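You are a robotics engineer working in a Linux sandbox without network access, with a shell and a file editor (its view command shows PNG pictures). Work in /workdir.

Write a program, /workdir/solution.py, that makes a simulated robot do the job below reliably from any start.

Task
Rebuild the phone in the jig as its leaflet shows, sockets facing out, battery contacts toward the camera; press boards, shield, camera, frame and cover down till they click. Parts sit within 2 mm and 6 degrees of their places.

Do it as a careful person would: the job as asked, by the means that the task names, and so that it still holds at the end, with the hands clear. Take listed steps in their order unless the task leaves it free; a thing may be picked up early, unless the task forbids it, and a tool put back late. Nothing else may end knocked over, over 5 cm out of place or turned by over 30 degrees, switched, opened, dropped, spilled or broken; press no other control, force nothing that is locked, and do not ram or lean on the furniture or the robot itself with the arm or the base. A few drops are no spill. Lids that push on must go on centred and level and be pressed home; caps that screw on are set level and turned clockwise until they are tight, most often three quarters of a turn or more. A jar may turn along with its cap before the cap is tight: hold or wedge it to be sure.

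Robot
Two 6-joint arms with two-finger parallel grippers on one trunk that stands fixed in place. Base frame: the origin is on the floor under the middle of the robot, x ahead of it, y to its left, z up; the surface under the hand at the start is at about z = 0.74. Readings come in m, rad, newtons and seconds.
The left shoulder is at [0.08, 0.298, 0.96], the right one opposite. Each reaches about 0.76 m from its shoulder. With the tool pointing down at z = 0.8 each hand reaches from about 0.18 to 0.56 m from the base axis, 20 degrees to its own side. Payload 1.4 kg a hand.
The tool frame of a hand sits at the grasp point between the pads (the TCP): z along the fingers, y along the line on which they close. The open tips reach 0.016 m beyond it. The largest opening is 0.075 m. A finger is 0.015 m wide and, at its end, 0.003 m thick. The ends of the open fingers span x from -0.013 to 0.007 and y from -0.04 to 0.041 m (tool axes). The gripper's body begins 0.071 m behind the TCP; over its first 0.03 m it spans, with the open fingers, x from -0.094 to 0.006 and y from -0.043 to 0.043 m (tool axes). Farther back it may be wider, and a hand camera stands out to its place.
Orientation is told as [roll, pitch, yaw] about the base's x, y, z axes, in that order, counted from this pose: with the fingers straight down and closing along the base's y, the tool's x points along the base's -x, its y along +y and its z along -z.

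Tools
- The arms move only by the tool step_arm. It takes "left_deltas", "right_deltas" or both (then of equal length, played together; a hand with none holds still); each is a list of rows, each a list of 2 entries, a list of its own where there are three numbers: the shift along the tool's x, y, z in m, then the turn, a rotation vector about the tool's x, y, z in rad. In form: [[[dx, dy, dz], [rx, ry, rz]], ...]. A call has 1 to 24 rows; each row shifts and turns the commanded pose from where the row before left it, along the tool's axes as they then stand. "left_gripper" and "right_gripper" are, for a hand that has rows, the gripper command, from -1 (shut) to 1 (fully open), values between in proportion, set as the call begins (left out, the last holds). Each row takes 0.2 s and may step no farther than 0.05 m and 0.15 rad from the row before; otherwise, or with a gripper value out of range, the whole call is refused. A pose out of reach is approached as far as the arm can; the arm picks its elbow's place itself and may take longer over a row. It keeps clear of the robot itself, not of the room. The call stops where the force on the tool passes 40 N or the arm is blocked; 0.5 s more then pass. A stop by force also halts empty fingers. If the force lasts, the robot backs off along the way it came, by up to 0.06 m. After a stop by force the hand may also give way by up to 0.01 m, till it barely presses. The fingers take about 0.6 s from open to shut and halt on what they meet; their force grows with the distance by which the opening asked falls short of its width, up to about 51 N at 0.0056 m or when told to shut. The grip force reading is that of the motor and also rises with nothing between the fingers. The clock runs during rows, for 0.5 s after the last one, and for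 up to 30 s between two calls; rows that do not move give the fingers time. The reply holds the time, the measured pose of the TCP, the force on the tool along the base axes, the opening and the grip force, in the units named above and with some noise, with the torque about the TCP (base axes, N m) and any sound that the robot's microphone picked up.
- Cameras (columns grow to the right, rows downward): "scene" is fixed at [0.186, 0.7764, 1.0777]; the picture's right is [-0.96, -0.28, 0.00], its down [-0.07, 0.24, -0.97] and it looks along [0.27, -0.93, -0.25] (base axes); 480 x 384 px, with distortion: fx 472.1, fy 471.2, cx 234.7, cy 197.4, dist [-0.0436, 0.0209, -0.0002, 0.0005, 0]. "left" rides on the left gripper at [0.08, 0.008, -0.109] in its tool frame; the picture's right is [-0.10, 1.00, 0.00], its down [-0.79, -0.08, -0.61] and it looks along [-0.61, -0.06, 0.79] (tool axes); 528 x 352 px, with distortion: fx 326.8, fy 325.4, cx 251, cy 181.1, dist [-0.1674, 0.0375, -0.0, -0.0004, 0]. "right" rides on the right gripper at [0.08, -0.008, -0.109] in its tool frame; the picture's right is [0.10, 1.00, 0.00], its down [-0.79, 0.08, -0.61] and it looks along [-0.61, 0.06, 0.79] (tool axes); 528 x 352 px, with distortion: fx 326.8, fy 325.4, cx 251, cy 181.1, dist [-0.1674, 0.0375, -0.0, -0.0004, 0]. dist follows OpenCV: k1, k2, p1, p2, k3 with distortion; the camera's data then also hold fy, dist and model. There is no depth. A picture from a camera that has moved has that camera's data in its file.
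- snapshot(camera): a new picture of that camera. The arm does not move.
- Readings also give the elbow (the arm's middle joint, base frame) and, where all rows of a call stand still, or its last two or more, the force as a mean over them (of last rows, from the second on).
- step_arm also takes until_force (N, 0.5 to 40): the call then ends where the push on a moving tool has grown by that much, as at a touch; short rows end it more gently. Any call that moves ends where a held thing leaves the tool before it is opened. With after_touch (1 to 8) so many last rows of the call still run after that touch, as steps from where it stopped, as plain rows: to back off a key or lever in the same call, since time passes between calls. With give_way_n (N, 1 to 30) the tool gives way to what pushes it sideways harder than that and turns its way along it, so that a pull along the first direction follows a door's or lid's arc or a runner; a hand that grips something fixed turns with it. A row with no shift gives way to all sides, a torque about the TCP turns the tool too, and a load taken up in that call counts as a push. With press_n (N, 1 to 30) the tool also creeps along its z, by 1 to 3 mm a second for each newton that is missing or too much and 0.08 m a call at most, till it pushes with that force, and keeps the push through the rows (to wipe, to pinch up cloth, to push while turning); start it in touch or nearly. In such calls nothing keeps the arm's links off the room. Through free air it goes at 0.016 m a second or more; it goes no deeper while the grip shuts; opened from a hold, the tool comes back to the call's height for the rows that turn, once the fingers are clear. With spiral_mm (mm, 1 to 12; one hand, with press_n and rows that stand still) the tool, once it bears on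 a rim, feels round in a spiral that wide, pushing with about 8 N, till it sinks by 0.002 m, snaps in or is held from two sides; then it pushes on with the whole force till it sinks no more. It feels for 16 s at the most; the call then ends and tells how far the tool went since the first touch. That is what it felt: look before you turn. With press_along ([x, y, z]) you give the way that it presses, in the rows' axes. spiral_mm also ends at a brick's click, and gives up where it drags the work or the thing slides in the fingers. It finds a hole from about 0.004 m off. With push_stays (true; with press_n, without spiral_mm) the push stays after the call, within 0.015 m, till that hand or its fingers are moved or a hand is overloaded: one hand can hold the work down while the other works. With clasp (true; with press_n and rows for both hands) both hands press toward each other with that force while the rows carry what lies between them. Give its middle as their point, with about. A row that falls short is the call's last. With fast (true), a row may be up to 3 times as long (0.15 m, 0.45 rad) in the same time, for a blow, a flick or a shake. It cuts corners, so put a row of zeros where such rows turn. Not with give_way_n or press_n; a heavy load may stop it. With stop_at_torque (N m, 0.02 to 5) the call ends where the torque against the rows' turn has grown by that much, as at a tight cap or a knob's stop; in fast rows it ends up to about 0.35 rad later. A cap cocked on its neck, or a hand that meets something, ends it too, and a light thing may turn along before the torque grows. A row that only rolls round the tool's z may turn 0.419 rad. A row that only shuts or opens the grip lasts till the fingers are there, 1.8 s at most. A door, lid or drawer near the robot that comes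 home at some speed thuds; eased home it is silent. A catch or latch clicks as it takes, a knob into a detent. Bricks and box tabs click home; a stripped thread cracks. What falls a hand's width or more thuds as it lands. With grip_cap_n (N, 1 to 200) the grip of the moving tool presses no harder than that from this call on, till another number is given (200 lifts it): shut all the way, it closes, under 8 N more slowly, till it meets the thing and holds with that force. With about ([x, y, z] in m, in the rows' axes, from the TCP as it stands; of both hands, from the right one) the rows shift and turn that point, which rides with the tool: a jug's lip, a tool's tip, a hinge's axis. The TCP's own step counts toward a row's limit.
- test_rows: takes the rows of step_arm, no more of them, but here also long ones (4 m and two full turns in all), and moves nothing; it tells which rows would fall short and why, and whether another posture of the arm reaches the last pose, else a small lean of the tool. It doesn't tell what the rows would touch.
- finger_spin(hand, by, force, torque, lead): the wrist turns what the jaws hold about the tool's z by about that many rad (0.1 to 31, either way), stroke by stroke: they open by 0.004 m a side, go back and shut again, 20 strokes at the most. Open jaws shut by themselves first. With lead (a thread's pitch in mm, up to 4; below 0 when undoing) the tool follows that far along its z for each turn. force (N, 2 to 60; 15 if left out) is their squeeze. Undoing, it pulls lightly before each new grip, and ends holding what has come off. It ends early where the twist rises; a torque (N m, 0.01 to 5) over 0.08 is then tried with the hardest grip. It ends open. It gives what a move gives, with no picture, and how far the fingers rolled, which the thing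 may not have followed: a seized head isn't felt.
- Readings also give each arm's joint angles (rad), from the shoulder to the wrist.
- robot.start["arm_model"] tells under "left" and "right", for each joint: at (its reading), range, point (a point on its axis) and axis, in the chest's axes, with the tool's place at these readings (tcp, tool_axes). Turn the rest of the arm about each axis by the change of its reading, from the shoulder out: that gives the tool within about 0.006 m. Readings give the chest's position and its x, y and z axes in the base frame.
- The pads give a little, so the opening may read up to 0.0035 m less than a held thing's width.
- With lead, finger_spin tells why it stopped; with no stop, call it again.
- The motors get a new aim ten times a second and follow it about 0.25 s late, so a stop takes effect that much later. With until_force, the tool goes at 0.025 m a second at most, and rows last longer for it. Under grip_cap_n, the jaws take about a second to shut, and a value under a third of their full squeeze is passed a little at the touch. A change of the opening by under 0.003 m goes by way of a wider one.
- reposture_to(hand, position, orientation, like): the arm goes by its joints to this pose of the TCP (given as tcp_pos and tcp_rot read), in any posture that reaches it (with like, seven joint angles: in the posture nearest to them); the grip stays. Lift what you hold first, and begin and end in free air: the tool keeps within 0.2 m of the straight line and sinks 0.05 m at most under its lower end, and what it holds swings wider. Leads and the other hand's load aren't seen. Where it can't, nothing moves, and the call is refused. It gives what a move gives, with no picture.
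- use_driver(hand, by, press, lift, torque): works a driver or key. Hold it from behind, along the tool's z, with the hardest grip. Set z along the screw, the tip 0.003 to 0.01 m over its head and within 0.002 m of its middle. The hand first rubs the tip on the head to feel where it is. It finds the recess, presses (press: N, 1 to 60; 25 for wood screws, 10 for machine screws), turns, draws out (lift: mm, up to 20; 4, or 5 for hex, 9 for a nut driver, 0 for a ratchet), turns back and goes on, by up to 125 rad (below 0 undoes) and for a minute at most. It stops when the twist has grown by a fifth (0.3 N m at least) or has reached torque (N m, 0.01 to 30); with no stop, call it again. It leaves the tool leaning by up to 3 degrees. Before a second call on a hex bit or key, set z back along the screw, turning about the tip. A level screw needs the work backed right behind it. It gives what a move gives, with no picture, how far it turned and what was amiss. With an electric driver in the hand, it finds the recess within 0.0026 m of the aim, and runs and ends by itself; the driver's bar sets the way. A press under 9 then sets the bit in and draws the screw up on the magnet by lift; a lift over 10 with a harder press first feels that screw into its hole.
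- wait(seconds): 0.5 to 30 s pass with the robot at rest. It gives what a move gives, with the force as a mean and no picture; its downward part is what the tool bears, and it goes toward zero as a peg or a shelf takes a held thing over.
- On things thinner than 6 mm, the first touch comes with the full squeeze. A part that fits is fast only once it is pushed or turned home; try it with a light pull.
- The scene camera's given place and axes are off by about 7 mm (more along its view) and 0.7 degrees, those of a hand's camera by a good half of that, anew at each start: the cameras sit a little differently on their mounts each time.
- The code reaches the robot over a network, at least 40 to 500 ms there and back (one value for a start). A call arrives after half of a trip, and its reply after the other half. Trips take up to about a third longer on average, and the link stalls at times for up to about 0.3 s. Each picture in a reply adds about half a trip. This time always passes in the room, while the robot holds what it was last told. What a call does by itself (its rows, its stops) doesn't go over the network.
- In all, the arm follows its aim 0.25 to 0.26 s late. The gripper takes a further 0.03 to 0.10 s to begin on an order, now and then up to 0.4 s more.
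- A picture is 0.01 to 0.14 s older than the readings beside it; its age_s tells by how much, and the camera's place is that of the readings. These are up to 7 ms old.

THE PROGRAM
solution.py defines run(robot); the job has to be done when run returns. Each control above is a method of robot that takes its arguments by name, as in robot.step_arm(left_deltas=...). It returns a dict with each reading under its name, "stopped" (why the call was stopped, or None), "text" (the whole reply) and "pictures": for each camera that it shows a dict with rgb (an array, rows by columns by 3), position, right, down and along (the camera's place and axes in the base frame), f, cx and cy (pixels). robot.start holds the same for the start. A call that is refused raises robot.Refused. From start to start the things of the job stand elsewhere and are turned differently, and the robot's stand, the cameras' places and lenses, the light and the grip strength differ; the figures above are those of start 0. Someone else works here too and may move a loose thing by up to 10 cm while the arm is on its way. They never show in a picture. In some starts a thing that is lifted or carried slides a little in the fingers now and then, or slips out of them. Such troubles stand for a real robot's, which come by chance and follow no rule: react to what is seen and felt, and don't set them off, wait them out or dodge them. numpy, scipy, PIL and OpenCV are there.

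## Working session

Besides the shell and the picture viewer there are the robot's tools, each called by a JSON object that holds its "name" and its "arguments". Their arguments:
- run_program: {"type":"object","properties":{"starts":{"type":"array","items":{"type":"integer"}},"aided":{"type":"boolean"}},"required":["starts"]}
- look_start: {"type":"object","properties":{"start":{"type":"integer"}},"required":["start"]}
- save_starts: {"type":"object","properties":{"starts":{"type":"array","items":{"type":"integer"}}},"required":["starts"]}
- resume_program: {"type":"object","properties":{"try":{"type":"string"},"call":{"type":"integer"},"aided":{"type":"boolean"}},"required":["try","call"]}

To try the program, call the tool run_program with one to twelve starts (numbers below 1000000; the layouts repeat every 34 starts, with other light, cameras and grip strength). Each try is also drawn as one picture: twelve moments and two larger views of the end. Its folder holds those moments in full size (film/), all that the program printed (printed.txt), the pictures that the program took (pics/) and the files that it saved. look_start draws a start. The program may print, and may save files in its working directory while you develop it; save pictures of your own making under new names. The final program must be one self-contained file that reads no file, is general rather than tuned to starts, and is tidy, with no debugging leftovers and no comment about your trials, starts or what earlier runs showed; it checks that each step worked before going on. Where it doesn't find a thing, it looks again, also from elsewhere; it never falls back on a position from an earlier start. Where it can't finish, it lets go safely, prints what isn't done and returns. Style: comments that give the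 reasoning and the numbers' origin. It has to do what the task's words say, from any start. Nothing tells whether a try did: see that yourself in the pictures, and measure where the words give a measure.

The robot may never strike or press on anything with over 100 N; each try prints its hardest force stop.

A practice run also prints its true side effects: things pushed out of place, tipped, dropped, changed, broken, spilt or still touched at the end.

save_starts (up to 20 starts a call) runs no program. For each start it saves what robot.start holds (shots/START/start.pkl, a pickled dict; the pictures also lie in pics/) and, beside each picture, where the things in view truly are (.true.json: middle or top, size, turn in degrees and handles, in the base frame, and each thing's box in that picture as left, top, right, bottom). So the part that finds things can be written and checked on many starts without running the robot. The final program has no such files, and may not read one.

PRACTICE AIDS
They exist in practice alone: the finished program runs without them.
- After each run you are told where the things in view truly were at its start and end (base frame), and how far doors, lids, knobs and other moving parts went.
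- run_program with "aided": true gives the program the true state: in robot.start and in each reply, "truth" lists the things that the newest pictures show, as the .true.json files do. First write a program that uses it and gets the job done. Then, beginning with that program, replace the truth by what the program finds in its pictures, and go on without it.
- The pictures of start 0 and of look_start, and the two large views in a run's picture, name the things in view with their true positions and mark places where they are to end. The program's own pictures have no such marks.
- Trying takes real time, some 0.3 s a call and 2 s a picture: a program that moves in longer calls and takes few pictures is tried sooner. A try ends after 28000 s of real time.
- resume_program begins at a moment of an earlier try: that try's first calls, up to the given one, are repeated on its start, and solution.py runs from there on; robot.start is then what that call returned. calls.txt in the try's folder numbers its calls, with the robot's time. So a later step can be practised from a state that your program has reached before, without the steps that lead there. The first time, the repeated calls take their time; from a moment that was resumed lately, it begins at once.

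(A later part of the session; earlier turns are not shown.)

```bash
cd /workdir; sed -n 255,311p src/c_vision.py; cat src/e_bench.py
```

```text
        guess = 1.3 * random.standard_normal(best.unknowns.shape)
        best = max(best, View(picture, camera, pivot, camera_spread, traced, others, guess), key=lambda view: view.merit)
    return best


class Plan:
    """A picture redrawn as if from above, for a level plane; in it a thing of unknown place and turn can be sought."""

    def __init__(self, picture, camera, hiding, limits, height, cell):
        self.camera, self.height, self.cell = camera, height, cell
        self.corner = np.array([limits[0], limits[2]], float)
        x, y = np.meshgrid(np.arange(limits[0], limits[1], cell), np.arange(limits[2], limits[3], cell))
        points = apply(inverse(camera), np.stack([x, y, np.full(x.shape, height)], -1))
        uv = picture.project(points)
        self.seen = picture.inside(uv) & (points[..., 2] > 30) & (cast(uv / picture.f, hiding)[2] < 0)
        self.seen = cv2.erode(self.seen.astype(np.uint8), np.ones((3, 3))) > 0
        self.rgb = cv2.GaussianBlur(picture.sample(uv), (0, 0), 0.7)
        self.rgb[~self.seen] = np.median(self.rgb[self.seen], axis=0) if self.seen.any() else 0

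    def paint(self, solids, at, slant, radius, ground):
        """The solids as this plan would show them round its middle cell, painted from the lowest up."""
        size = 2 * radius + 1
        canvas = np.tile(np.float32(ground), (2 * size, 2 * size, 1))
        for solid in sorted(solids, key=lambda solid: solid.level):
            corners = apply(at, solid.corners)
            flat = (corners[:, :2] + (corners[:, 2:] - self.height) * slant) / self.cell + radius + 0.25
            flat = np.round(16 * flat).astype(np.int32)
            cv2.fillConvexPoly(canvas, cv2.convexHull(flat), solid.side[:3].tolist(), shift=3)
            cv2.fillConvexPoly(canvas, flat[-solid.count:], solid.top[:3].tolist(), shift=3)
        return cv2.GaussianBlur(cv2.resize(canvas, (size, size), interpolation=cv2.INTER_AREA), (0, 0), 0.7)

    def matches(self, solids, foot, yaws, tile, ground=MAT_COLOUR, count=4):
        """The likeliest poses of solids that stand at that height."""
        reach = max(np.linalg.norm(solid.corners[:, :2], axis=1).max() for solid in solids)
        radius, side = int(reach / self.cell) + 3, int(tile / self.cell)
        padded = cv2.copyMakeBorder(self.rgb, *[radius] * 4, cv2.BORDER_REPLICATE)
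        found = []
        # A thing is seen at a slant that changes across the plan, so it is painted anew for each tile.
        for row, column in itertools.product(range(0, self.seen.shape[0], side), range(0, self.seen.shape[1], side)):
            seen = self.seen[row:row + side, column:column + side]
            if seen.mean() < 0.05:
                continue
            area = padded[row:row + len(seen) + 2 * radius, column:column + seen.shape[1] + 2 * radius]
            middle = self.corner + self.cell * (np.array([column, row]) + side / 2)
            slant = (middle - self.camera[:2, 3]) / (self.camera[2, 3] - self.height)
            for yaw in yaws:
                template = self.paint(solids, pose([0, 0, foot], yaw=yaw), slant, radius, ground)
                _, score, _, cell = cv2.minMaxLoc(cv2.matchTemplate(area, template, cv2.TM_CCOEFF_NORMED))
                found.append((score, pose([*(self.corner + self.cell * (np.array(cell) + [column, row])), foot], yaw=yaw)))
        kept = []
        for _, at in sorted(found, key=lambda pair: -pair[0]):
            if len(kept) < count and all(np.linalg.norm(to_twist(inverse(other) @ at) * [1, 1, 1, 0, 0, reach]) > 0.4 * reach
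                                         for other in kept):
                kept.append(at)
        return kept


# ---------------------------------------------------------------------------------------------
# The bench: what stands where.

REACH = (250, 775, -525, 525)       # the stretch of the table in which the arms can work


class Part(Thing):
    """A part of the phone, and how it is handled.

    home:   where it lies on its board
    seat:   where it belongs, on the chassis
    hold:   x and y of the middle of what the fingers take it by
    widths: its width there along x and along y; None where the fingers have no room
    tips:   the least and the most height of the fingertips over its underside
    rim:    the height, over its seat, of the wall that it goes into or over
    press:  where it is pressed till it clicks; None if it only lies in its pocket
    """

    def __init__(self, name, solids, home, seat, widths, tips, rim, hold=(0, 0), press=None):
        super().__init__(name, solids)
        self.home, self.seat, self.widths, self.tips = home, pose(seat), widths, tips
        self.rim, self.hold, self.press = rim, hold, press
        self.half = np.abs(self.corners[:, :2]).max(0)
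        # A lid is hooked over the phone's far end and then shut, so it is steered by its far edge; the others by their middle.
        self.lid = self.half[1] > 50
        self.lead = pose([0, self.half[1] * self.lid, 0])
        self.site, self.clicked = None, False

    def entry(self, height, beyond=0.0, slant=1.0):
        """Its pose on the way in, from its seat. A lid may lie beyond that, with its near end up by a share of 0.1 rad."""
        return pose([0, beyond * self.lid, height]) @ self.lead @ pose(axes=turn([-0.1 * slant * self.lid, 0, 0])) @ inverse(self.lead)


class Site:
    """The jig or a board, standing level on the mat, with the things that go with it."""

    def __init__(self, base, foot, layout):
        self.base, self.foot, self.layout = base, foot, layout
        self.parts = list(layout)
        self.fix = None

    @property
    def things(self):
        return [self.base] + self.parts

    def receive(self, part):
        part.site, part.carried = self, False
        self.parts.append(part)

    def give_up(self, part):
        part.site = None
        self.parts.remove(part)


def make_parts():
    """In the leaflet's order."""
    return [
        Part("logic board", logic_shape(), pose((-46, 39.5, 14.15)), (0.05, 8.8, 4.95), (15.8, 13.9), (0.3, 2.1), 0.3, (13, 14.85), (0, 14.85, 0.75)),
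        Part("shield", shield_shape(), pose((34, 56, 12)), (-11, 23.6, 5.45), (20.3, 16.3), (0.1, 1.6), 1.9, press=(0, 0, 2.65)),
        Part("camera", camera_shape(), pose((-8, -14, 13.95)), (0.05, 46.1, 3.2), (11.8, 11.8), (1.7, 3.3), 1.7, press=(0, 0, 7.1)),
        Part("buzzer", buzzer_shape(), pose((40, -14, 13.9)), (17.15, 46.7, 3.6), (10.7, 10.7), (0.8, 2.4), 1.3),
        Part("earphone socket", earphone_shape(), pose((-56, -14, 14)), (-17.55, 46.45, 3.1), (8.8, 13.8), (1.3, 3), 1.8),
        Part("port board", port_shape(), pose((-42, -60, 14.05)), (-10.45, -47.95, 3.5), (8.6, 12), (1, 2.5), 1.5, (0.5, 0), (0.5, 0, 3.95)),
        Part("speaker", speaker_shape(), pose((22, -60, 13.9)), (14.05, -48, 3.2), (16.8, 12.1), (1.3, 3), 1.9),
        Part("frame", frame_shape(), pose((-46, 27, 11.25)), (0.1, -0.1, 2.2), (59.1, None), (-1.2, 2), 2.6, (0, -28), (0, 14, 7.7)),
        Part("battery", battery_shape(), pose((0, -76, 13.85), yaw=90), (-4.4, -15.6, 3.1), (39.4, 45.6), (2.3, 3.9), 6.8),
        Part("cover", cover_shape(), pose((46, 25, 11.8)), (0.1, -0.1, 6.25), (58.8, None), (0.6, 2.6), 3.6, (0, -28), (0, 0, 4.85)),
    ]


class Bench:
    AT_REST = spread((0.7, 0.7, 0.05), (0.1, 0.1, 1.5))     # a part on its post, or the chassis in the jig
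    WANDER = spread((0.15, 0.15, 0.01), (0.02, 0.02, 0.2))  # added for each picture, as their errors are alike
    NUDGED = spread((4, 4, 0.5), (1, 1, 8))
    SLID = spread(2.5, 5)
    WANDER_IN_HAND = spread(0.08, 0.05)

    def __init__(self, robot):
        self.sounds = []
        self.arms = [Arm(robot, side, self.sounds) for side in ("left", "right")]
        self.built = {}         # the parts in the phone, with their poses on the chassis
        self.parts = make_parts()
        self.chassis = Thing("chassis", chassis_shape())
        self.jig = Site(Thing("jig", jig_shape()), TABLE + 24, {self.chassis: np.eye(4)})
        self.boards = [Site(Thing("white board", white_board_shape()), TABLE, {part: part.home for part in self.parts[:7]}),
                       Site(Thing("grey board", grey_board_shape()), TABLE, {part: part.home for part in self.parts[7:]})]
        self.sites = [self.jig] + self.boards
        for site in self.sites:
            for thing in site.parts:
                thing.site = site

    def build_in(self, part):
        self.jig.give_up(part)
        self.built[part] = inverse(self.chassis.pose) @ part.pose
        self.rebuild()

    def single_out(self, part):
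        part.pose = self.chassis.pose @ self.built.pop(part)
        self.jig.receive(part)
        self.rebuild()

    def rebuild(self):
        """What is in the phone moves with the chassis, so it is seen as one thing with it."""
        self.chassis.reshape(chassis_shape() + [solid.placed(at) for part, at in self.built.items() for solid in part.solids])

    def park(self, arm):
        side = 1 if arm.side == "left" else -1
        tool = pose([230, 340 * side, 1000], tool_axes(0, 0))
        if np.linalg.norm(arm.tool[:3, 3] - tool[:3, 3]) > 60:
            arm.travel(tool)

    def take_turn(self, arm):
        for other in self.arms:
            if other is not arm:
                self.park(other)

    def overlook(self, arm, point, distance=270, heading=0):
        """Takes the camera to where it has that point in the part of its picture that the fingers leave free."""
        self.take_turn(arm)
        ray = np.array([0, -0.25, 1]) / np.hypot(0.25, 1)
        for tilt in range(0, 46, 5):
            tool = pose(axes=tool_axes(heading, tilt))
            camera = tool @ arm.mount
            sight = camera[:3, :3] @ ray
            tool[:3, 3] = point - camera[:3, 3] - sight * max(distance, (point[2] - camera[2, 3] - CRUISE) / sight[2])
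            if arm.linkage.reaches(tool):
                arm.travel(tool, None if arm.held else 75)
                return True
        return False

    def seek(self, arm, site, picture):
        """Looks for a site all over a picture; gives the view that fits, or None."""
        camera = picture.pose
        hiding = [thing for thing in (arm.fingers, arm.held) if thing]
        known = site.fix is not None
        offsets = {thing: inverse(site.base.pose) @ thing.pose if known else site.layout[thing] for thing in site.parts}
        offsets[site.base] = np.eye(4)
        solids = [solid.placed(offsets[thing]) for thing in site.things for solid in thing.solids]

        def matches(limits, yaws, count):
            plan = Plan(picture, camera, [(thing, thing.pose) for thing in hiding], limits, TABLE + 12, 3.5)
            return plan.matches(solids, site.foot, yaws, 175, count=count)

        places = matches(REACH, range(0, 360, 10), 4)
        if known:
            places += matches(span(150, 150, *site.base.pose[:2, 3]), yaw_of(site.base.pose) + np.array([-8, 0, 8]), 1)
        best = None
        for at in places:
            copies = [copy.copy(thing) for thing in site.things]
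            for thing, twin in zip(site.things, copies):
                twin.pose, twin.spread = at @ offsets[thing], self.AT_REST * (thing is not site.base)
            # The match has fixed the direction to the site. Its distance and slant are as poor as the readings.
            ray, camera_spread = at[:3, 3] - camera[:3, 3], spread(4, (2.5, 2.5, 4))
            camera_spread[:3, :3] += 0.04 ** 2 * np.outer(ray, ray)
            view = best_view(picture, camera, at[:3, 3], camera_spread, copies, hiding, restarts=1)
            if best is None or view.merit > best.merit:
                best = view
        if best is None or best.merit < 100 or best.support(*best.traced) < 0.55:
            return None
        return best

    def sight(self, arm, site, picture):
        """Finds a site anew, and fixes its pose if it had none or has been moved."""
        view = self.seek(arm, site, picture)
        if view is None:
            return False
        seen_from = inverse(view.poses[0]) @ view.camera
        if site.fix is not None:
            camera, camera_spread = arm.camera(site, 1)
            miss = twist_between(camera @ inverse(arm.mount), site.base.pose @ seen_from @ inverse(arm.mount))
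            if miss @ np.linalg.solve(camera_spread + spread(2, 0.5), miss) > 30:
                site.fix = None
        if site.fix is None:
            site.fix, site.base.pose = object(), view.poses[0]
            believed = arm.camera(site, 1)[0] @ inverse(seen_from)
            site.base.pose = pose([*believed[:2, 3], site.foot], yaw=yaw_of(believed))
        for thing, twin, at in zip(site.parts, view.traced[1:], view.poses[1:]):
            thing.pose, thing.spread = site.base.pose @ inverse(view.poses[0]) @ at, self.AT_REST
        true_tool = site.base.pose @ seen_from @ inverse(arm.mount)
        arm.error.learn(arm.joints, site, twist_between(arm.tool, true_tool), spread(1.5, 0.4))
        return True

    def survey(self):
        """Sweeps the mat within reach, each arm its own half, till the jig and both boards are found."""
        left, right = self.arms
        for arm, x, y in [(left, 520, 150), (right, 540, -150), (left, 580, 0), (right, 520, -300), (left, 500, 300),
                          (right, 620, 30), (left, 420, 100), (right, 420, -100), (left, 650, 200), (right, 650, -200)]:
            if all(site.fix for site in self.sites):
                return
            if self.overlook(arm, np.array([x, y, TABLE]), 360):
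                picture = arm.picture()
                for site in self.sites:
                    if site.fix is None:
                        self.sight(arm, site, picture)
        missing = [site.base.name for site in self.sites if site.fix is None]
        if missing:
            raise Trouble("not found: " + ", ".join(missing))

    def acquaint(self, arm, site):
        """An arm that has not seen a site yet is off by too much for the edges alone."""
        if not any(sample["fix"] is site.fix for sample in arm.error.samples):
            self.resight(arm, site)

    def resight(self, arm, site):
        for distance, heading in ((290, 0), (380, 0), (320, 30), (320, -30)):
            if self.overlook(arm, site.base.pose[:3, 3], distance, heading) and self.sight(arm, site, arm.picture()):
                return
        raise Trouble(f"the {site.base.name} is not to be seen")

    def look(self, arm, site):
        """Takes a picture and brings the camera's pose and those of the things in it up to date."""
        picture = arm.picture()
        carried = [thing for thing in (arm.fingers, arm.held) if thing]
        for thing in site.parts:
            thing.spread = thing.spread + self.WANDER
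        for thing in carried:
            thing.spread = thing.spread + self.WANDER_IN_HAND
        camera, camera_spread = arm.camera(site, 1)
        unsure = np.trace(camera_spread[:3, :3]) > 3 ** 2
        view = best_view(picture, camera, arm.tool[:3, 3], 2 * camera_spread, site.things + carried, good=0.55, restarts=5 * unsure)
        doubtful = [thing for thing, count in zip(view.traced, view.sought)
                    if isinstance(thing, Part) and count > 10 and view.support(thing) < 0.3]
        for thing in doubtful:
            before, thing.spread = thing.spread, self.SLID if thing.carried else self.NUDGED
            second = best_view(picture, view.camera, arm.tool[:3, 3], 2 * camera_spread, view.traced, good=1, restarts=2)
            if second.support(thing) > max(0.4, view.support(thing) + 0.1):
                view = second
            else:
                thing.spread = before
        # A right fit finds 0.35 to 0.8 of the edges, a wrong one up to 0.35. Less will do if it is close to what was expected.
        if view.support(*site.things) > (0.3 if np.sum(view.unknowns[0] ** 2) < 6 else 0.42):
            arm.error.learn(arm.joints, site, twist_between(arm.tool, view.camera @ inverse(arm.mount)), 0.5 * view.spread_of(),
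                            arm.pushing)
            carried += site.parts
        for thing in carried:
            if view.support(thing) > 0.3:
                thing.pose, thing.spread = view.pose_of(thing), view.spread_of(thing)
        return view

    def weigh(self, part, views, guess, guess_spread):
        """Fits a part in the phone to several views, from a guess of its pose on the chassis. Gives merit, pose and spread."""
        merit = 0
        for view in views:
            others = [copy.copy(thing) for thing in view.traced]
            for twin, at in zip(others, view.poses):
                twin.pose = at
            twin, chassis = others.pop(view.traced.index(part)), view.pose_of(self.chassis)
            twin.pose, twin.spread = chassis @ guess, guess_spread
            fit = View(view.picture, view.camera, chassis[:3, 3], spread(0, 0), [twin], others)
            merit, guess, guess_spread = merit + fit.merit, inverse(chassis) @ fit.poses[0], fit.spread_of(twin) + self.WANDER
        return merit, guess, guess_spread

    def nearest_site(self, point):
        return min(self.sites, key=lambda site: np.linalg.norm(site.base.pose[:2, 3] - point[:2]))

    def spot(self, arm, part, view):
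        """Seeks a part all over a picture, lying on whatever is there. Gives the view that fits, or None."""
        picture, camera = view.picture, view.camera
        others = [thing for site in self.sites for thing in site.things if thing is not part]
        placed = [(thing, inverse(camera) @ thing.pose) for thing in others]
        cell = max(0.7, part.half.max() / 16)
        plan = Plan(picture, camera, [(arm.fingers, arm.fingers.pose)], span(170, 170, *(camera @ [0, 0, 230, 1])[:2]),
                    TABLE + 6 + part.height, cell)
        best = None
        for ground in (MAT_COLOUR, (165, 165, 162), (70, 72, 75)):
            for at in plan.matches(part.solids, TABLE + 6, range(0, 360, 15), 120, ground, 5):
                # It rests on the first thing that lies behind it in the picture, or else on the mat.
                ray = raised(at, part.height / 2)[:3, 3] - camera[:3, 3]
                inward = ray @ camera[:3, :3]
                foot = max(TABLE, camera[2, 3] + ray[2] * cast(inward[None, :2] / inward[2], placed)[0][0] / inward[2])
                twin = copy.copy(part)
                twin.pose = pose(camera[:3, 3] + ray * (foot + part.height / 2 - camera[2, 3]) / ray[2] - [0, 0, part.height / 2], at[:3, :3])
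                twin.spread = spread((2, 2, 1), (3, 3, 8))
                fit = View(picture, camera, at[:3, 3], spread(0, 0), [twin], others + [arm.fingers])
                if fit.support(twin) > 0.55 and (best is None or fit.merit > best.merit):
                    best = fit
        return best

    def search(self, part, point):
        """Looks for a part round the point where it was last, from ever farther around."""
        for x, y in [(0, 0), (0, 0), (-70, 0), (0, 90), (0, -90), (70, 0), (-80, 130), (-80, -130), (60, 170), (60, -170), (-170, 0)]:
            target = np.array([point[0] + x, point[1] + y, TABLE + 6])
            site = self.nearest_site(target)
            for arm in sorted(self.arms, key=lambda arm: np.linalg.norm(arm.linkage.points[0] - target)):
                self.acquaint(arm, site)
                if self.overlook(arm, target, 230):
                    fit = self.spot(arm, part, self.look(arm, site))
                    if fit is not None:
                        part.pose, part.spread = fit.poses[0], fit.spread_of(fit.traced[0]) + self.AT_REST
                        site.receive(part)
                        return
                    break
        raise Trouble(f"the {part.name} is not to be found")
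```

```bash
cd /workdir; sed -n 1,280p src/f_job.py
```

```text
# ---------------------------------------------------------------------------------------------
# The job.

class Grasp:
    """Which arm takes a part, and how: the hand's pose in the part's axes."""

    def __init__(self, arm, part, heading, tilt):
        self.arm, self.part, self.heading = arm, part, heading
        self.width = part.widths[heading // 90 % 2]
        self.hand = pose(axes=tool_axes(90 + heading, tilt))
        self.tip = np.r_[part.hold, np.mean(part.tips)]
        self.hand[:3, 3] = self.tip - self.hand[:3, :3] @ TIP


def levelled(at):
    return pose(at[:3, 3], yaw=yaw_of(at))


class Job:
    SQUEEZE = 3.0       # mm by which the opening asked falls short of a part's width: about 25 N
    IN_JIG = spread((0.9, 0.9, 0.15), (0.2, 0.15, 0.6))     # the phone has 1.3 mm of play there
    BEYOND = 3.5        # mm by which a lid starts beyond the phone, where the round corners leave it room sideways
    FIRM = 3.5          # N upward at which something bears the hand; the joints' friction alone reads up to 2.5

    def __init__(self, robot):
        self.bench = Bench(robot)
        self.jig, self.chassis = self.bench.jig, self.bench.chassis
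        self.grasp = None       # the last one taken
        self.popped = 0         # how many parts have popped out and not clicked in again
        self.tampings = 3       # how often the buzzer may still be levelled

    # Places

    def seat(self, part):
        """The shield goes on the logic board, the battery and the cover into and onto the frame, as these truly sit."""
        bearer = {"shield": "logic board", "battery": "frame", "cover": "frame"}.get(part.name)
        for other, at in self.bench.built.items():
            if other.name == bearer:
                return self.chassis.pose @ pose([*at[:2, 3], other.seat[2, 3]], yaw=yaw_of(at)) @ inverse(other.seat) @ part.seat
        return self.chassis.pose @ part.seat

    def offset(self, part):
        """A part's pose from its seat."""
        return inverse(self.seat(part)) @ (self.grasp.arm.camera(self.jig)[0] @ part.pose if part.carried else part.pose)

    def miss(self, part, goal):
        """The twist (mm and degrees) that the part's lead lacks of a pose given from the seat."""
        return DEGREES * twist_between(self.offset(part) @ part.lead, goal @ part.lead)

    def tips_on(self, part):
        """Where the fingertips are on the held part."""
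        return apply(inverse(part.pose) @ self.grasp.arm.fingers.pose, TIP)

    # Taking a part

    def plan(self, part, goals, site, headings):
        """The best grasp that reaches a part where it lies and at those goals, or None.

        An upright hand sees best and a bent elbow moves most finely. Past a tilt of 50 degrees
        the hand's camera would come down on the table.
        """
        options = []
        for arm, heading in itertools.product(self.bench.arms, headings):
            for tilt in range(20, 51, 5) if part.widths[heading // 90 % 2] else []:
                grasp, elbow = Grasp(arm, part, heading, tilt), 1.0
                for at, where in [(levelled(part.pose), part.site)] + [(goal, site) for goal in goals]:
                    tool = arm.tool_for(at @ grasp.hand, where)
                    if not arm.linkage.reaches(tool):
                        break
                    elbow = min(elbow, arm.linkage.solve(tool)[0][2])
                else:
                    options.append((tilt + abs(heading) / 10 + 40 * (1 - elbow) + 150 * max(0, 0.78 - elbow), grasp))
        return min(options, key=lambda option: option[0])[1] if options else None

    def fetch(self, part):
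        """Takes a part so that it can go into the phone; failing that, first lays it down better turned."""
        seat = self.seat(part)
        headings = (0, -90, 90) if part.name == "battery" else (0,)
        grasp = self.plan(part, [seat, seat @ part.entry(0)], self.jig, headings)
        if grasp:
            return self.pick(grasp)
        board, place = self.resting_place(part)
        for angle in sorted(range(-150, 151, 30), key=abs):
            goal = pose(place[:3, 3], yaw=yaw_of(seat) + angle)
            grasp = self.plan(part, [goal], board, (0, -90, 90, 180))
            if grasp:
                self.pick(grasp)
                return self.set_down(part, goal @ grasp.hand, board)
        raise Trouble(f"the {part.name} is out of reach")

    def resting_place(self, part):
        """A large part has its posts. A small one is safer on the free patch amid the white board."""
        board = next(board for board in self.bench.boards if part in board.layout)
        return board, board.base.pose @ (part.home if part.half.max() > 15 else pose((10, 20, 5.6)))

    def look_at(self, arm, part):
        """Looks at a part that is to be taken. If it is not where it was, it counts as lost."""
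        site = part.site
        for again in (False, True):
            view = self.bench.look(arm, site)
            if view.support(*site.things) < 0.42 and not again:
                self.bench.resight(arm, site)
                raise Trouble(f"the {site.base.name} was not where it had been")
            if view.support(part) > 0.35:
                return
        site.give_up(part)
        raise Trouble(f"the {part.name} is not where it was")

    def pick(self, grasp):
        bench, arm, part, site = self.bench, grasp.arm, grasp.part, grasp.part.site
        self.grasp = grasp
        bench.take_turn(arm)
        bench.acquaint(arm, site)
        # In the phone, and round the logic board's can, the fingers have only 2.5 mm a side.
        gap = grasp.width + (4 if site is self.jig and part.half.max() < 15 else 4.5 if part.hold[0] > 5 else 8)
        low, high = part.tips
        wide = grasp.width > 30
        window = np.array([1, 3 if wide else 1.1 if part.half.max() < 8 else 1.6, 0.35 * (high - low), 1.5, 0.6 if wide else 1.2, 1.5])

        def target(height):
            return arm.tool_for(raised(levelled(part.pose) @ grasp.hand, height), site)

        def tips():
            return levelled(part.pose) @ pose(grasp.tip, yaw=grasp.heading)

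        def tips_within(margin):
            return (np.abs(apply(inverse(tips()) @ arm.hand(site), TIP)) < window[:3] * margin).all()

        arm.travel(target(45), gap)
        self.look_at(arm, part)
        arm.shift(target(13))
        arm.creep(target(7), tips(), (1.5, 2, 2, 2, 2, 2))
        self.look_at(arm, part)
        for _ in range(8):
            arm.creep(target(0), tips(), window)
            self.look_at(arm, part)
            if not tips_within([1.6, 1.3, 1.3]):
                continue
            arm.grip(grasp.width - self.SQUEEZE)
            # Closing may slide the part; in the phone it may also right it.
            part.spread = spread((1, 1, 0.5), (4, 4, 3)) if site is self.jig else spread((1, 1, 0.12), (1, 1, 2))
            bench.look(arm, site)
            if self.holds() and tips_within([2, 2, 1.6]):
                break
            arm.grip(gap)
            part.spread = part.spread + spread((1, 1, 0.1), (1, 1, 2))
        else:
            raise Trouble(f"no good hold of the {part.name}")
        site.give_up(part)
        part.pose, part.carried, arm.held = inverse(arm.camera(site)[0]) @ part.pose, True, part
        part.spread = part.spread + spread(0.15, 0.7)
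        arm.lift(35)

    def holds(self):
        """The pads give by about 1 mm on a part; on nothing the jaws come to the opening asked."""
        return -0.7 * self.SQUEEZE < self.grasp.arm.gap - self.grasp.width < 1.5

    def let_go(self, part, site):
        """A loose part is first relieved of the push. One that has clicked would be prised out again by that."""
        arm = self.grasp.arm
        if arm.pushing and not self.clicked(part):
            arm.relax()
        part.pose, arm.held = arm.camera(site)[0] @ part.pose, None
        part.spread = spread((1, 1, 0.7), (4, 4, 3))
        site.receive(part)
        arm.relax(self.grasp.width + (3.5 if part.half.max() < 15 else 6))
        arm.lift(35)

    def set_down(self, part, hand, board):
        """Lays the held part down, with the hand turned as in that pose."""
        arm, bench = self.grasp.arm, self.bench
        place = self.resting_place(part)[1]

        def target(height):
            at = hand @ inverse(arm.fingers.pose) @ part.pose
            lowest = min(apply(at, part.corners)[:, 2].min(), apply(hand, TIP)[2])
            return arm.tool_for(pose([*(place[:2, 3] - at[:2, 3]), place[2, 3] - lowest + height]) @ hand, board)

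        bench.acquaint(arm, board)
        arm.travel(target(45))
        bench.look(arm, board)
        arm.shift(target(13))
        for height in (6, 0.5):
            arm.creep(target(height), place, (1.5, 1.5, 1, 2, 2, 2))
            bench.look(arm, board)
        self.let_go(part, board)
        part.pose = pose([*part.pose[:2, 3], place[2, 3]], yaw=yaw_of(part.pose))
        part.spread = spread((2, 2, 0.1), (0.5, 0.5, 5))

    def lay_aside(self, part):
        board, place = self.resting_place(part)
        self.set_down(part, pose(place[:3, 3], yaw=yaw_of(self.seat(part))) @ self.grasp.hand, board)

    # Putting it in

    def jolt(self):
        """When touched, the phone may shift in the jig; it is never far from its middle."""
        if self.grasp.part.name == "frame":
            return      # the little that the frame leaves in view of the chassis would only mislead
        chassis, base = self.chassis, self.jig.base.pose
        chassis.pose = base @ from_twist(0.85 * to_twist(inverse(base) @ chassis.pose))
        chassis.spread = 0.72 * chassis.spread + 0.28 * self.IN_JIG

    def look_in(self, arm):
        part = arm.held
        if arm.pushing:
            self.jolt()
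        if arm.pushing and part:
            # What is pushed on may swivel between the pads.
            axis = (inverse(part.pose) @ arm.fingers.pose)[:3, 1]
            swivel = np.radians(1.5) * np.r_[np.cross(self.tips_on(part), axis), axis]
            part.spread = part.spread + np.outer(swivel, swivel)
        view = self.bench.look(arm, self.jig)
        if part and not self.holds():
            raise Trouble(f"the {part.name} has left the fingers")
        return view

    def clicked(self, part):
        """Whether the part in work has snapped in. Which part a pop comes from is not to be heard, so pops are counted."""
        while self.bench.sounds:
            sound = self.bench.sounds.pop(0)
            if sound == "snap" and part.press and not part.clicked:
                part.clicked = True
            else:
                self.popped = max(0, self.popped + (sound == "pop") - (sound == "snap"))
        return part.clicked

    @staticmethod
    def window(part):
        """How closely a part is steered: the pockets' bevelled rims take it in from about 0.6 mm off."""
        return np.r_[0.6, 0.9 if part.lid else 0.6, 1.5, 1.2, np.minimum(1.5, np.degrees(0.4 / part.half))]

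    def hover(self, arm, part):
        """Brings the part to 3 mm over the rim. Gives False if it has slid too far in the fingers."""
        def target(height):
            hand = self.seat(part) @ part.entry(height, self.BEYOND) @ inverse(part.pose) @ arm.fingers.pose
            return arm.tool_for(hand, self.jig)

        def well_held():
            slid = DEGREES * to_twist(inverse(part.pose) @ arm.fingers.pose @ inverse(self.grasp.hand))
            return (self.tips_on(part)[2] > part.tips[0] - 1 and np.abs(slid[3:]).max() < 12
                    and arm.linkage.reaches(pose([-12, 0, 0]) @ target(0)))

        self.bench.acquaint(arm, self.jig)
        if not well_held():
            return False
        arm.travel(target(45))
        self.look_in(arm)
        if not well_held():
            return False
        arm.shift(target(part.rim + 14))
        arm.creep(target(part.rim + 8), self.seat(part) @ part.lead, (1.5, 2, 2, 2, 2, 2))
        self.look_in(arm)
        window = self.window(part) * [1.3, 1.6, 1.3, 1, 1, 1]
        for _ in range(5):
            if not well_held():
                return False
            arm.creep(target(part.rim + 2.5), self.seat(part) @ part.lead, window)
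            self.look_in(arm)
            if self.clicked(part) or (np.abs(self.miss(part, part.entry(part.rim + 2.5, self.BEYOND))) < 1.5 * window).all():
                return True
        raise Trouble(f"the {part.name} does not come to rest over its place")

    def steer(self, arm, part, goal, steps, firm=FIRM, shutting=False):
        """Steers the held part toward a pose and looks. It goes down only by about 1 mm a step, and only till something bears it."""
        arm.expect_touch()
        window = self.window(part) * [0.6, 0.6, 0.3, 0.7, 1, 1]
        lead = pose([*part.hold, 0]) if shutting else part.lead
        for _ in range(steps):
            miss, borne = DEGREES * twist_between(self.offset(part) @ lead, goal @ lead), arm.force[2]
            miss[3] *= not shutting
            # A reading below 0 tells that the joints' friction has to be turned round first, at about 0.3 N a mm.
            miss[2] = np.clip(miss[2], 1.5 * min(borne, 0) - 1.3, 0)
            if borne > firm:
                miss[2:5] = [borne > firm + 2, 0, 0]
            if self.clicked(part) or (np.abs(miss) < window).all():
                break
            arm.step(miss, self.seat(part) @ lead, window)
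        if not self.clicked(part):
```

```bash
cd /workdir; sed -n 281,530p src/f_job.py; cat devh.py mk.sh sh.sh ed.py
```

```text
            self.look_in(arm)

    def rub_in(self, arm, part):
        """Rubs the level part over the rim till it has sunk into its pocket, or as far as the fingers let it."""
        sunk = max(0.45, 0.4 * part.rim, part.rim - self.tips_on(part)[2] + 0.4)
        for turns in range(14):
            at = self.offset(part)[:3, 3]
            aside = np.abs(at[:2]).max()
            if self.clicked(part) or at[2] < sunk and aside < 0.6 + 0.3 * (part.rim - at[2]) + 0.03 * turns:
                return
            if aside > 5:
                break
            depth = 1.5 if aside < 0.8 else 0.4
            self.steer(arm, part, pose([0, 0, min(at[2], part.rim) - depth]), 5, self.FIRM + 0.2 * turns)
        raise Trouble(f"the {part.name} does not go in")

    def hook_on(self, arm, part):
        """Lowers a lid's far wall behind the phone and draws it back, so that the round corners centre it. Then shuts it."""
        self.steer(arm, part, part.entry(part.rim - 2, self.BEYOND), 14)
        for turns in range(7):
            x, y, z = -self.miss(part, np.eye(4))[:3]
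            low = z < part.rim - 0.6
            if self.clicked(part) or y < 0.7 and abs(x) < 0.55 + 0.1 * turns and (low or turns > 2):
                break
            if y < -2.5 or abs(x) > 4 or turns == 6:
                raise Trouble(f"the {part.name} does not go on")
            # A wall that is not yet below the rim would pass over it, so it is only brought near.
            self.steer(arm, part, part.entry(part.rim - 2, -1.6 if low else 0.8), 6, self.FIRM + 0.4 * turns)
        # The hand does not turn for this: with its far edge borne, the lid swivels between the pads.
        for height in (4, 0.5, -1):
            self.steer(arm, part, pose([0, -1.5, height]), 7, shutting=True)

    def push(self, arm, sideways, down):
        arm.bear(self.chassis.pose[:3, :3] @ [*sideways, -down])

    def tamp(self, arm, part, under):
        """Presses on another part with the level underside of the held one. Gives False if that has slid in the fingers."""
        seat, rim = part.seat, part.rim
        part.seat, part.rim = raised(under.seat, under.height), 0.7
        try:
            if not self.hover(arm, part):
                return False
            for _ in range(4):
                self.steer(arm, part, pose([0, 0, -1.5]), 5)
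                if arm.force[2] > self.FIRM or self.offset(part)[2, 3] < 0:
                    break
            self.push(arm, (0, 0), 3)
            arm.lift(35)
            return True
        finally:
            part.seat, part.rim = seat, rim

    def level_buzzer(self, arm, part):
        """The buzzer's ring is tapered, and holds it at whatever slant the opening fingers leave it: up to 8 degrees."""
        buzzer = next(other for other in self.bench.parts if other.name == "buzzer")
        while self.tampings and self.tamp(arm, part, buzzer):
            self.tampings -= 1
            self.bench.single_out(buzzer)
            try:
                self.inspect(arm, buzzer)
                self.tampings *= lean_of(self.offset(buzzer)) > 3
            finally:
                self.bench.build_in(buzzer)

    def insert(self, part):
        arm = self.grasp.arm
        if part.name == "earphone socket":
            self.level_buzzer(arm, part)
        if not self.hover(arm, part):
            return self.lay_aside(part)
        (self.hook_on if part.lid else self.rub_in)(arm, part)
        # It is pressed while the fingers still keep it from turning.
        for force in (1.5, 3, 5, 8):
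            if part.press and not self.clicked(part):
                self.push(arm, (0, 0), force)
        self.let_go(part, self.jig)
        self.inspect(arm, part)

    # Checking and mending

    def inspect(self, arm, part):
        """Measures a part in the phone from two sides; from one alone, farther and higher look alike."""
        self.jolt()
        self.jolt()
        part.pose, part.spread = self.seat(part), spread((1, 1, 0.7), (4, 4, 3))
        point, views = self.seat(part)[:3, 3], []
        inward = -35 if arm.side == "left" else 35
        for distance, heading in ((150, 0), (150, inward), (200, inward / 2), (200, -inward / 2)):
            if len(views) < 2 and self.bench.overlook(arm, point, distance + part.half[1], heading):
                view = self.bench.look(arm, self.jig)
                views += [view] * int(view.support(self.jig.base, self.chassis) > 0.42 and view.support(part) > 0.3)
        if self.clicked(part) and not self.popped:
            return
        if not views:
            self.jig.give_up(part)
            raise Trouble(f"the {part.name} is not in its place")

        # With one side on the rim a part's top is off by only 2 or 3 px, so each way of lying is tried by itself.
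        seat = inverse(self.chassis.pose) @ self.seat(part)
        rocks = part.name == "buzzer"       # about its middle, by 0.115 rad, till its edge meets the floor
        merit, at, at_spread = self.bench.weigh(part, views, seat, spread((0.5, 0.5, 0.15), (1, 1, 2)))
        fits = [(merit + (-2 if rocks else 3), at, at_spread)]
        if not rocks or np.linalg.norm(self.offset(part)[:3, 3]) > 1:
            fits.append(self.bench.weigh(part, views, inverse(self.chassis.pose) @ part.pose, spread(0.3, 1)))
        for angle in np.radians(range(0, 360, 45)):
            way = np.array([np.cos(angle), np.sin(angle), 0])
            slope = 0.115 if rocks else part.rim / (2 * np.hypot(*(way[:2] * part.half)))
            guess = seat @ pose((way + [0, 0, part.rim / 2]) * (not rocks), turn(slope * np.cross(way, [0, 0, 1])))
            fits.append(self.bench.weigh(part, views, guess, spread((0.4, 0.4, 0.2), 0.7) if rocks else spread((0.7, 0.7, 0.2), (2, 2, 5))))
        _, at, part.spread = max(fits, key=lambda fit: fit[0])
        part.pose = self.chassis.pose @ at

    def within(self, part, shift, height):
        """The task allows 2 mm and 6 degrees; a quarter of that is left for the error of measuring."""
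        miss = DEGREES * to_twist(self.offset(part))
        lean = min(4, np.degrees(1.2 / part.half.max()) + 0.5) * height
        turned = abs(miss[5])
        if part.name == "buzzer":       # it is round, and is levelled afterwards
            lean, turned = 9 * height, 0
        return np.hypot(*miss[:2]) < shift + part.lid and miss[2] < height and np.hypot(*miss[3:5]) < lean and turned < 4.5 * height

    def touch(self, part, aside=(0, 0)):
        """Sets the shut fingertips on a part in the phone. Gives the arm."""
        at = self.chassis.pose @ self.bench.built[part] if part in self.bench.built else part.pose
        point = apply(at, part.press or (*aside, part.height))
        for tilt, arm in itertools.product(range(20, 51, 5), self.bench.arms):
            hand = pose(axes=tool_axes(90 + yaw_of(self.chassis.pose), tilt))
            hand[:3, 3] = point - hand[:3, :3] @ TIP
            if arm.linkage.reaches(pose([15, 0, 0]) @ arm.tool_for(hand, self.jig)):
                break
        else:
            raise Trouble(f"the {part.name} is out of reach")
        self.bench.take_turn(arm)
        self.bench.acquaint(arm, self.jig)
        arm.travel(arm.tool_for(raised(hand, 45), self.jig), 0)
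        self.look_in(arm)
        arm.shift(arm.tool_for(raised(hand, 13), self.jig))
        for height, window in ((6, 1.5), (2.5, 1), (0.6, 1)):
            arm.creep(arm.tool_for(raised(hand, height), self.jig), pose(point), (window, window, window, 3, 3, 3))
            if height > 1:
                self.look_in(arm)
        return arm

    def nudge(self, part):
        """Rubs a part toward its seat with the fingertips, and presses it down; a loose one on its higher side."""
        away = self.offset(part)
        arm = self.touch(part, 0.45 * part.half * away[2, :2] / max(np.linalg.norm(away[2, :2]), 0.05))
        way = -(away[:2, 3] - part.height * away[:2, 2])
        way /= max(np.linalg.norm(way), 0.5)
        steps = [(0, 2.5), (1.5, 2.5), (2.5, 3), (3, 3.5), (0, 4.5)] + [(0, force) for force in (6, 9, 13) if part.press]
        for sideways, force in steps:
            if not self.clicked(part):
                self.push(arm, sideways * way, force)
        arm.lift(35)
        self.inspect(arm, part)

    def refasten(self, part):
        """After a pop, presses the parts that can be reached, the nearest first, till as many have clicked again."""
        fastened = [other for other in self.bench.built if other.press]
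        lids = [other for other in fastened if other.lid]
        if lids:
            fastened = [other for other in fastened if other.seat[2, 3] + other.height > lids[-1].seat[2, 3] + lids[-1].height - 0.1]
        for other in sorted(fastened, key=lambda other: np.linalg.norm(other.seat[:2, 3] - part.seat[:2, 3])):
            if self.popped:
                arm, before = self.touch(other), self.popped
                for force in (3, 5, 8, 11):
                    if self.popped == before:
                        self.push(arm, (0, 0), force)
                        self.clicked(other)
                arm.lift(35)

    def recover(self, part):
        """Gets the hands clear after a step has failed. A part that has left the fingers counts as lost."""
        for arm in self.bench.arms:
            if arm.held and not self.holds():
                part.pose, part.carried, arm.held = arm.camera(self.jig)[0] @ part.pose, False, None
            if arm.held and self.clicked(part):
                self.let_go(part, self.jig)
            elif arm.tool[2, 3] < CRUISE - 20:
                arm.lift(35)

    def done(self, part):
        """A part clicks only in its place, so a click counts for more than a measurement."""
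        if part.press:
            return self.clicked(part) and self.within(part, 3, 2.5)
        return self.within(part, 1.5, 1)

    def install(self, part):
        """Works on a part till it is seen in its place, and has clicked if it is to."""
        nudged = failed = False
        for _ in range(14):
            try:
                if failed:
                    failed = False
                    self.recover(part)
                elif part in self.bench.built:
                    return self.refasten(part)
                elif part.carried:
                    nudged = False
                    self.insert(part)
                elif part.site is None:
                    self.bench.search(part, part.pose[:3, 3])
                elif part.site is not self.jig:
                    self.fetch(part)
                elif self.done(part):
                    if part.name == "frame":
                        self.chassis.pose = levelled(part.pose) @ inverse(part.seat)
                    self.bench.build_in(part)
                elif part.clicked and self.popped:
                    part.clicked, self.popped = False, self.popped - 1
                elif self.within(part, 3, 3.5) and not part.clicked and not nudged:
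                    nudged = True
                    self.nudge(part)
                else:
                    self.fetch(part)
            except Trouble as trouble:
                print(trouble)
                failed = True
        raise Trouble(f"the {part.name} does not get into its place")

    def withdraw(self):
        """Lays down what is still held, and takes both hands away."""
        for arm in self.bench.arms:
            try:
                if arm.held:
                    self.lay_aside(arm.held)
                self.bench.park(arm)
            except Trouble as trouble:
                print(trouble)


def run(robot):
    job = Job(robot)
    try:
        job.bench.survey()
        for part in job.bench.parts:
            job.install(part)
    except Trouble as trouble:
        print(trouble)
    job.withdraw()
    missing = [part.name for part in job.bench.parts if part not in job.bench.built]
    print("Not in the phone: " + ", ".join(missing) if missing else "The phone is rebuilt.")
"""development harness"""
import sys,time,pickle,os,traceback; sys.path.insert(0,'/workdir')
os.environ['OMP_NUM_THREADS']='1'
import numpy as np, cv2
import prog as S
from prog import *
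np.set_printoptions(precision=2,suppress=True,linewidth=200)
MAXFAIL=4
SKIP=('stopped in','t:','left_','right_','chest','left joints','right joints')
NAMES={'logic board':'teal logic board','shield':'silver shield cover','camera':'square camera module','buzzer':'round gold buzzer motor','earphone socket':'blue earphone socket','speaker':'black ringer speaker','port board':'green port board','frame':'white middle frame','battery':'slim black battery','cover':'red back cover'}
def tr(R,part):
    t=R.truth.get(NAMES[part.name]); c=R.truth.get('stripped grey chassis')
    if t and c:
        d=1000*(np.array(t['centre'])-c['centre']); print(f"   TRUTH[{t['n']}]",part.name,'xy',np.round([-d[1]-part.seat[0,3],d[0]-part.seat[1,3]],1),'yaw',t['yaw']-c['yaw'],'tilt',t['tilt'],t['foot_top_z'],'chassis',c['centre'],c['yaw'])
class Rob:
    def __init__(s,robot,start=None,n=0): s.robot=robot; s.start=start or robot.start; s.Refused=robot.Refused; s.n=n; s.truth={}; s.t=0; s.t0=time.time()
    def __getstate__(s): return {}
    def __getattr__(s,name):
        if name.startswith('__'): raise AttributeError(name)
        def f(**kw):
            r=getattr(s.robot,name)(**kw); s.n+=1; s.t=r.get('t',s.t)
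            for t in r.get('truth',[]) or []: s.truth[t['name']]=dict(t,n=s.n)
            if name=='snapshot':
                if 'heard' in r.get('text',''): print(f'   [{s.n}] snapshot',re.findall('heard.*',r['text']))
            else:
                ex=[l[:110] for l in r['text'].split('\n') if l.strip() and not l.startswith(SKIP)]
                if ex or r.get('stopped'): print(f'   [{s.n}] t={s.t}',r.get("stopped") or '',ex)
            return r
        return f
def gam(im,g=0.65): return (255*(np.clip(im,0,255)/255)**g).astype(np.uint8)[...,::-1].copy()
def zoom(view,centre=None,half=(70,50),scale=4,mode='pd'):
    P=view.picture
    if centre is None:
        f=[at for t,at in view.placed if t.name=='fingers'][0]; centre=apply(f,TIP+[0,0,3])
    elif isinstance(centre,str): centre=[at for t,at in view.placed if t.name.startswith(centre)][0][:3,3]
    c=P.project(np.array(centre,float)); hx,hy=half
    X,Y=np.meshgrid(np.arange(hx,-hx,-1/scale),np.arange(hy,-hy,-1/scale)); uv=np.stack([X,Y],-1)+c
    im=gam(P.sample(uv)); out=[]
    if 'p' in mode: out.append(im.copy())
    if 'd' in mode:
        E=Edges(P,view.placed,len(view.traced),3); d=im.copy()
        w,pl=agreement(E.place,E.worth,np.zeros(len(E.place)),1.0) if len(E.place) else ([],[])
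        for u,ww,wt in zip(E.uv,w,E.weight):
            a=(np.array(half)-(u-c))*scale
            cv2.circle(d,tuple((a*16).astype(int)),18,(0,255,0) if ww>0.2*wt else (0,0,255),-1,cv2.LINE_AA,4)
        out.append(d)
    if 'r' in mode: out.append(gam(cv2.GaussianBlur(cast(uv/P.f,view.placed)[1][...,:3].astype(np.float32),(0,0),0.5*scale)))
    return np.hstack(out)
def tw(T): return (to_twist(T)*DEGREES).round(1)
def instrument(R):
    os.makedirs('z',exist_ok=True)
    look0=S.Bench.look; sight0=S.Bench.sight; cr0=S.Arm.creep
    def look(self,arm,site,*a,**k):
        cam,sp=arm.camera(site,1); t0=time.process_time(); v=look0(self,arm,site,*a,**k); t0=time.process_time()-t0
        d=twist_between(cam@inverse(arm.mount),v.camera@inverse(arm.mount))*DEGREES
        print(f' look[{R.n}] {arm.side[0]} {t0:.1f}s q{v.support(*[t for t in v.traced if not t.carried]):.2f} d',d.round(1),' '.join(f'{t.name[:3]}{v.support(t):.2f}' for t,n in zip(v.traced,v.sought) if n>3))
        w=copy.copy(v); w.picture=copy.copy(v.picture); w.picture.rgb=v.picture.rgb.astype(np.uint8)
        pickle.dump(w,open(f'z/{R.n:03d}.pkl','wb'))
        return v
    def sight(self,arm,site,*a,**k):
        ok=sight0(self,arm,site,*a,**k); print(f' sight[{R.n}]',arm.side,site.base.name,ok,(site.base.pose[:3,3].round(),round(float(yaw_of(site.base.pose)),1)) if ok else ''); return ok
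    def creep(self,tool,frame,*a,**k):
        tr=[]; mv=self.move
        m=lambda: -to_twist(inverse(frame)@tool@inverse(self.tool)@frame)
        tr.append(m())
        def move(*aa,**kk): mv(*aa,**kk); tr.append(m())
        self.move=move
        try: cr0(self,tool,frame,*a,**k)
        finally: del self.move
        print(f'  creep[{R.n}]',' '.join('(%.1f %.1f %.1f)'%tuple(x[:3]) for x in tr),'rot',(57.3*m()[3:]).round(1))
    S.Arm.creep=creep; S.Bench.look=look; S.Bench.sight=sight
    steer0=Job.steer
    def steer(J,arm,p,goal,*a,**k):
        tr=[]; mv=arm.move
        m=lambda: '(%.1f %.1f %.1f|%.1f %.1f %.1f)'%(*(-J.miss(p,np.eye(4))[:3]),*(arm.force@J.chassis.pose[:3,:3]))
        tr.append(m())
        def move(*aa,**kk): mv(*aa,**kk); tr.append(m())
        arm.move=move
        try: steer0(J,arm,p,goal,*a,**k)
        finally:
            del arm.move
            print(f'  steer[{R.n}]',' '.join(tr))
    Job.steer=steer
    weigh0=Bench.weigh
    def weigh(b,p,*a):
        r=weigh0(b,p,*a); print('  weigh %.1f'%r[0],tw(inverse(p.seat)@r[1])); return r
    Bench.weigh=weigh
    def wrap(name,after=None,before=None,cls=Job):
        f=getattr(cls,name)
        def g(self,*a,**k):
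            if before: before(self,*a,**k)
            r=f(self,*a,**k)
            if after: after(self,*a,**k)
            return r
        setattr(cls,name,g)
    def st(tag):
        def f(J,arm,*a):
            p=arm.held
            ex=f'{np.round(a[0],1)} {a[1]}' if tag=='.push' else ''
            if p: print(f'{tag}[{R.n}]',ex,'edge',(-J.miss(p,np.eye(4))).round(1),'F',arm.force,'tips',J.tips_on(p).round(1),round(arm.gap,1))
            elif tag=='.push': print(f'.push[{R.n}]',ex,arm.force)
        return f
    wrap('look_in',st('.look')); wrap('push',st('.push')); wrap('hover',st('hover')); wrap('rub_in',st('rubbed')); wrap('hook_on',st('hooked'))
    wrap('pick',lambda J,g: print(f'picked[{R.n}] tip',(J.tips_on(g.part)-[*g.tip[:2],0]).round(1),'rot',tw(inverse(g.part.pose)@g.arm.fingers.pose@inverse(g.hand))[3:],round(g.arm.gap,1)),
         lambda J,g: print(f'pick[{R.n}]',g.part.name,g.arm.side,g.heading,round(180-lean_of(g.hand))))
    wrap('inspect',lambda J,arm,p: (print(f'INSPECT[{R.n}]',p.name,tw(J.offset(p)),'sd',(np.sqrt(np.diag(p.spread))*DEGREES).round(1),J.clicked(p),J.popped),tr(R,p),tr(R,J.bench.parts[3]) if p.name!='buzzer' and J.bench.parts[3] in J.bench.built else 0))
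    wrap('tamp',lambda J,arm,p,u: print(f'TAMPED[{R.n}]'),lambda J,arm,p,u: (print(f'TAMP[{R.n}]'),tr(R,u)))
    wrap('insert',None,lambda J,p: checkpoint(R,J,f'{R.n}'))
    wrap('install',None,lambda J,p: (print('=====',p.name),checkpoint(R,J,f'{R.n}')))
    fails=[0]
    def cnt(J,p):
        fails[0]+=1
        if fails[0]>MAXFAIL: raise RuntimeError('too many recoveries')
    wrap('recover',None,cnt)
    wrap('recover',None,lambda J,p: (print(f'RECOVER[{R.n}]',J.grasp and J.grasp.arm.gap),tr(R,p)))
    wrap('nudge',None,lambda J,p: print(f'NUDGE[{R.n}]'))
    wrap('touch',None,lambda J,p,*a: print(f'TOUCH[{R.n}]',p.name))
    wrap('set_down',None,lambda J,*a: print(f'SETDOWN[{R.n}]'))
    wrap('search',lambda b,p,*a: (print(f'FOUND[{R.n}]',tw(p.pose)),tr(R,p)),lambda b,p,*a: print(f'SEARCH[{R.n}]'),Bench)
def loadview(f):
    v=pickle.load(open(f,'rb')); v.picture.rgb=v.picture.rgb.astype(np.float32); return v
def checkpoint(R,obj,tag):
    pickle.dump((R.n,R.start,obj),open(f'ck_{tag}.pkl','wb')); print(f'.ck {tag} t={R.t} real={time.time()-R.t0:.0f}')
def restore(robot,f):
    n,start,J=pickle.load(open(f,'rb')); R=Rob(robot,start,n)
    for a in J.bench.arms: a.robot=R
    return R,J
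def main(robot,ck=None,which=range(10)):
    if ck: R,J=restore(robot,ck); instrument(R)
    else: R=Rob(robot); instrument(R); J=Job(R)
    try:
        if not ck: J.bench.survey()
        for i in which:
            if J.bench.parts[i] not in J.bench.built: J.install(J.bench.parts[i])
        if len(which)==10: J.withdraw()
    except Exception: traceback.print_exc(file=sys.stdout)
    print(f'END calls {R.n} real {time.time()-R.t0:.0f}'); print('\n'*3000)
#!/bin/sh
cd /workdir; ./build.sh; python3 -c "import devh" && printf "import sys; sys.path.insert(0,'/workdir')\nimport devh\ndef run(robot): devh.main(robot,$1)\n" > solution.py; date
#!/bin/sh
grep -v '^$\|^ look\|^  creep\|^  steer\|^  weigh\|^\.\|^ sight' /workdir/runs/$1*/printed.txt -h | cut -c1-170
def sub(f,a,b,n=1):
    s=open(f).read(); assert s.count(a)>=1,(f,a)
    if n==1: assert s.count(a)==1,(f,a,s.count(a))
    open(f,'w').write(s.replace(a,b))
A='src/a_geometry.py';B='src/b_shapes.py'; C='src/c_vision.py'; D='src/d_arm.py'; E='src/e_bench.py'; F='src/f_job.py'
```

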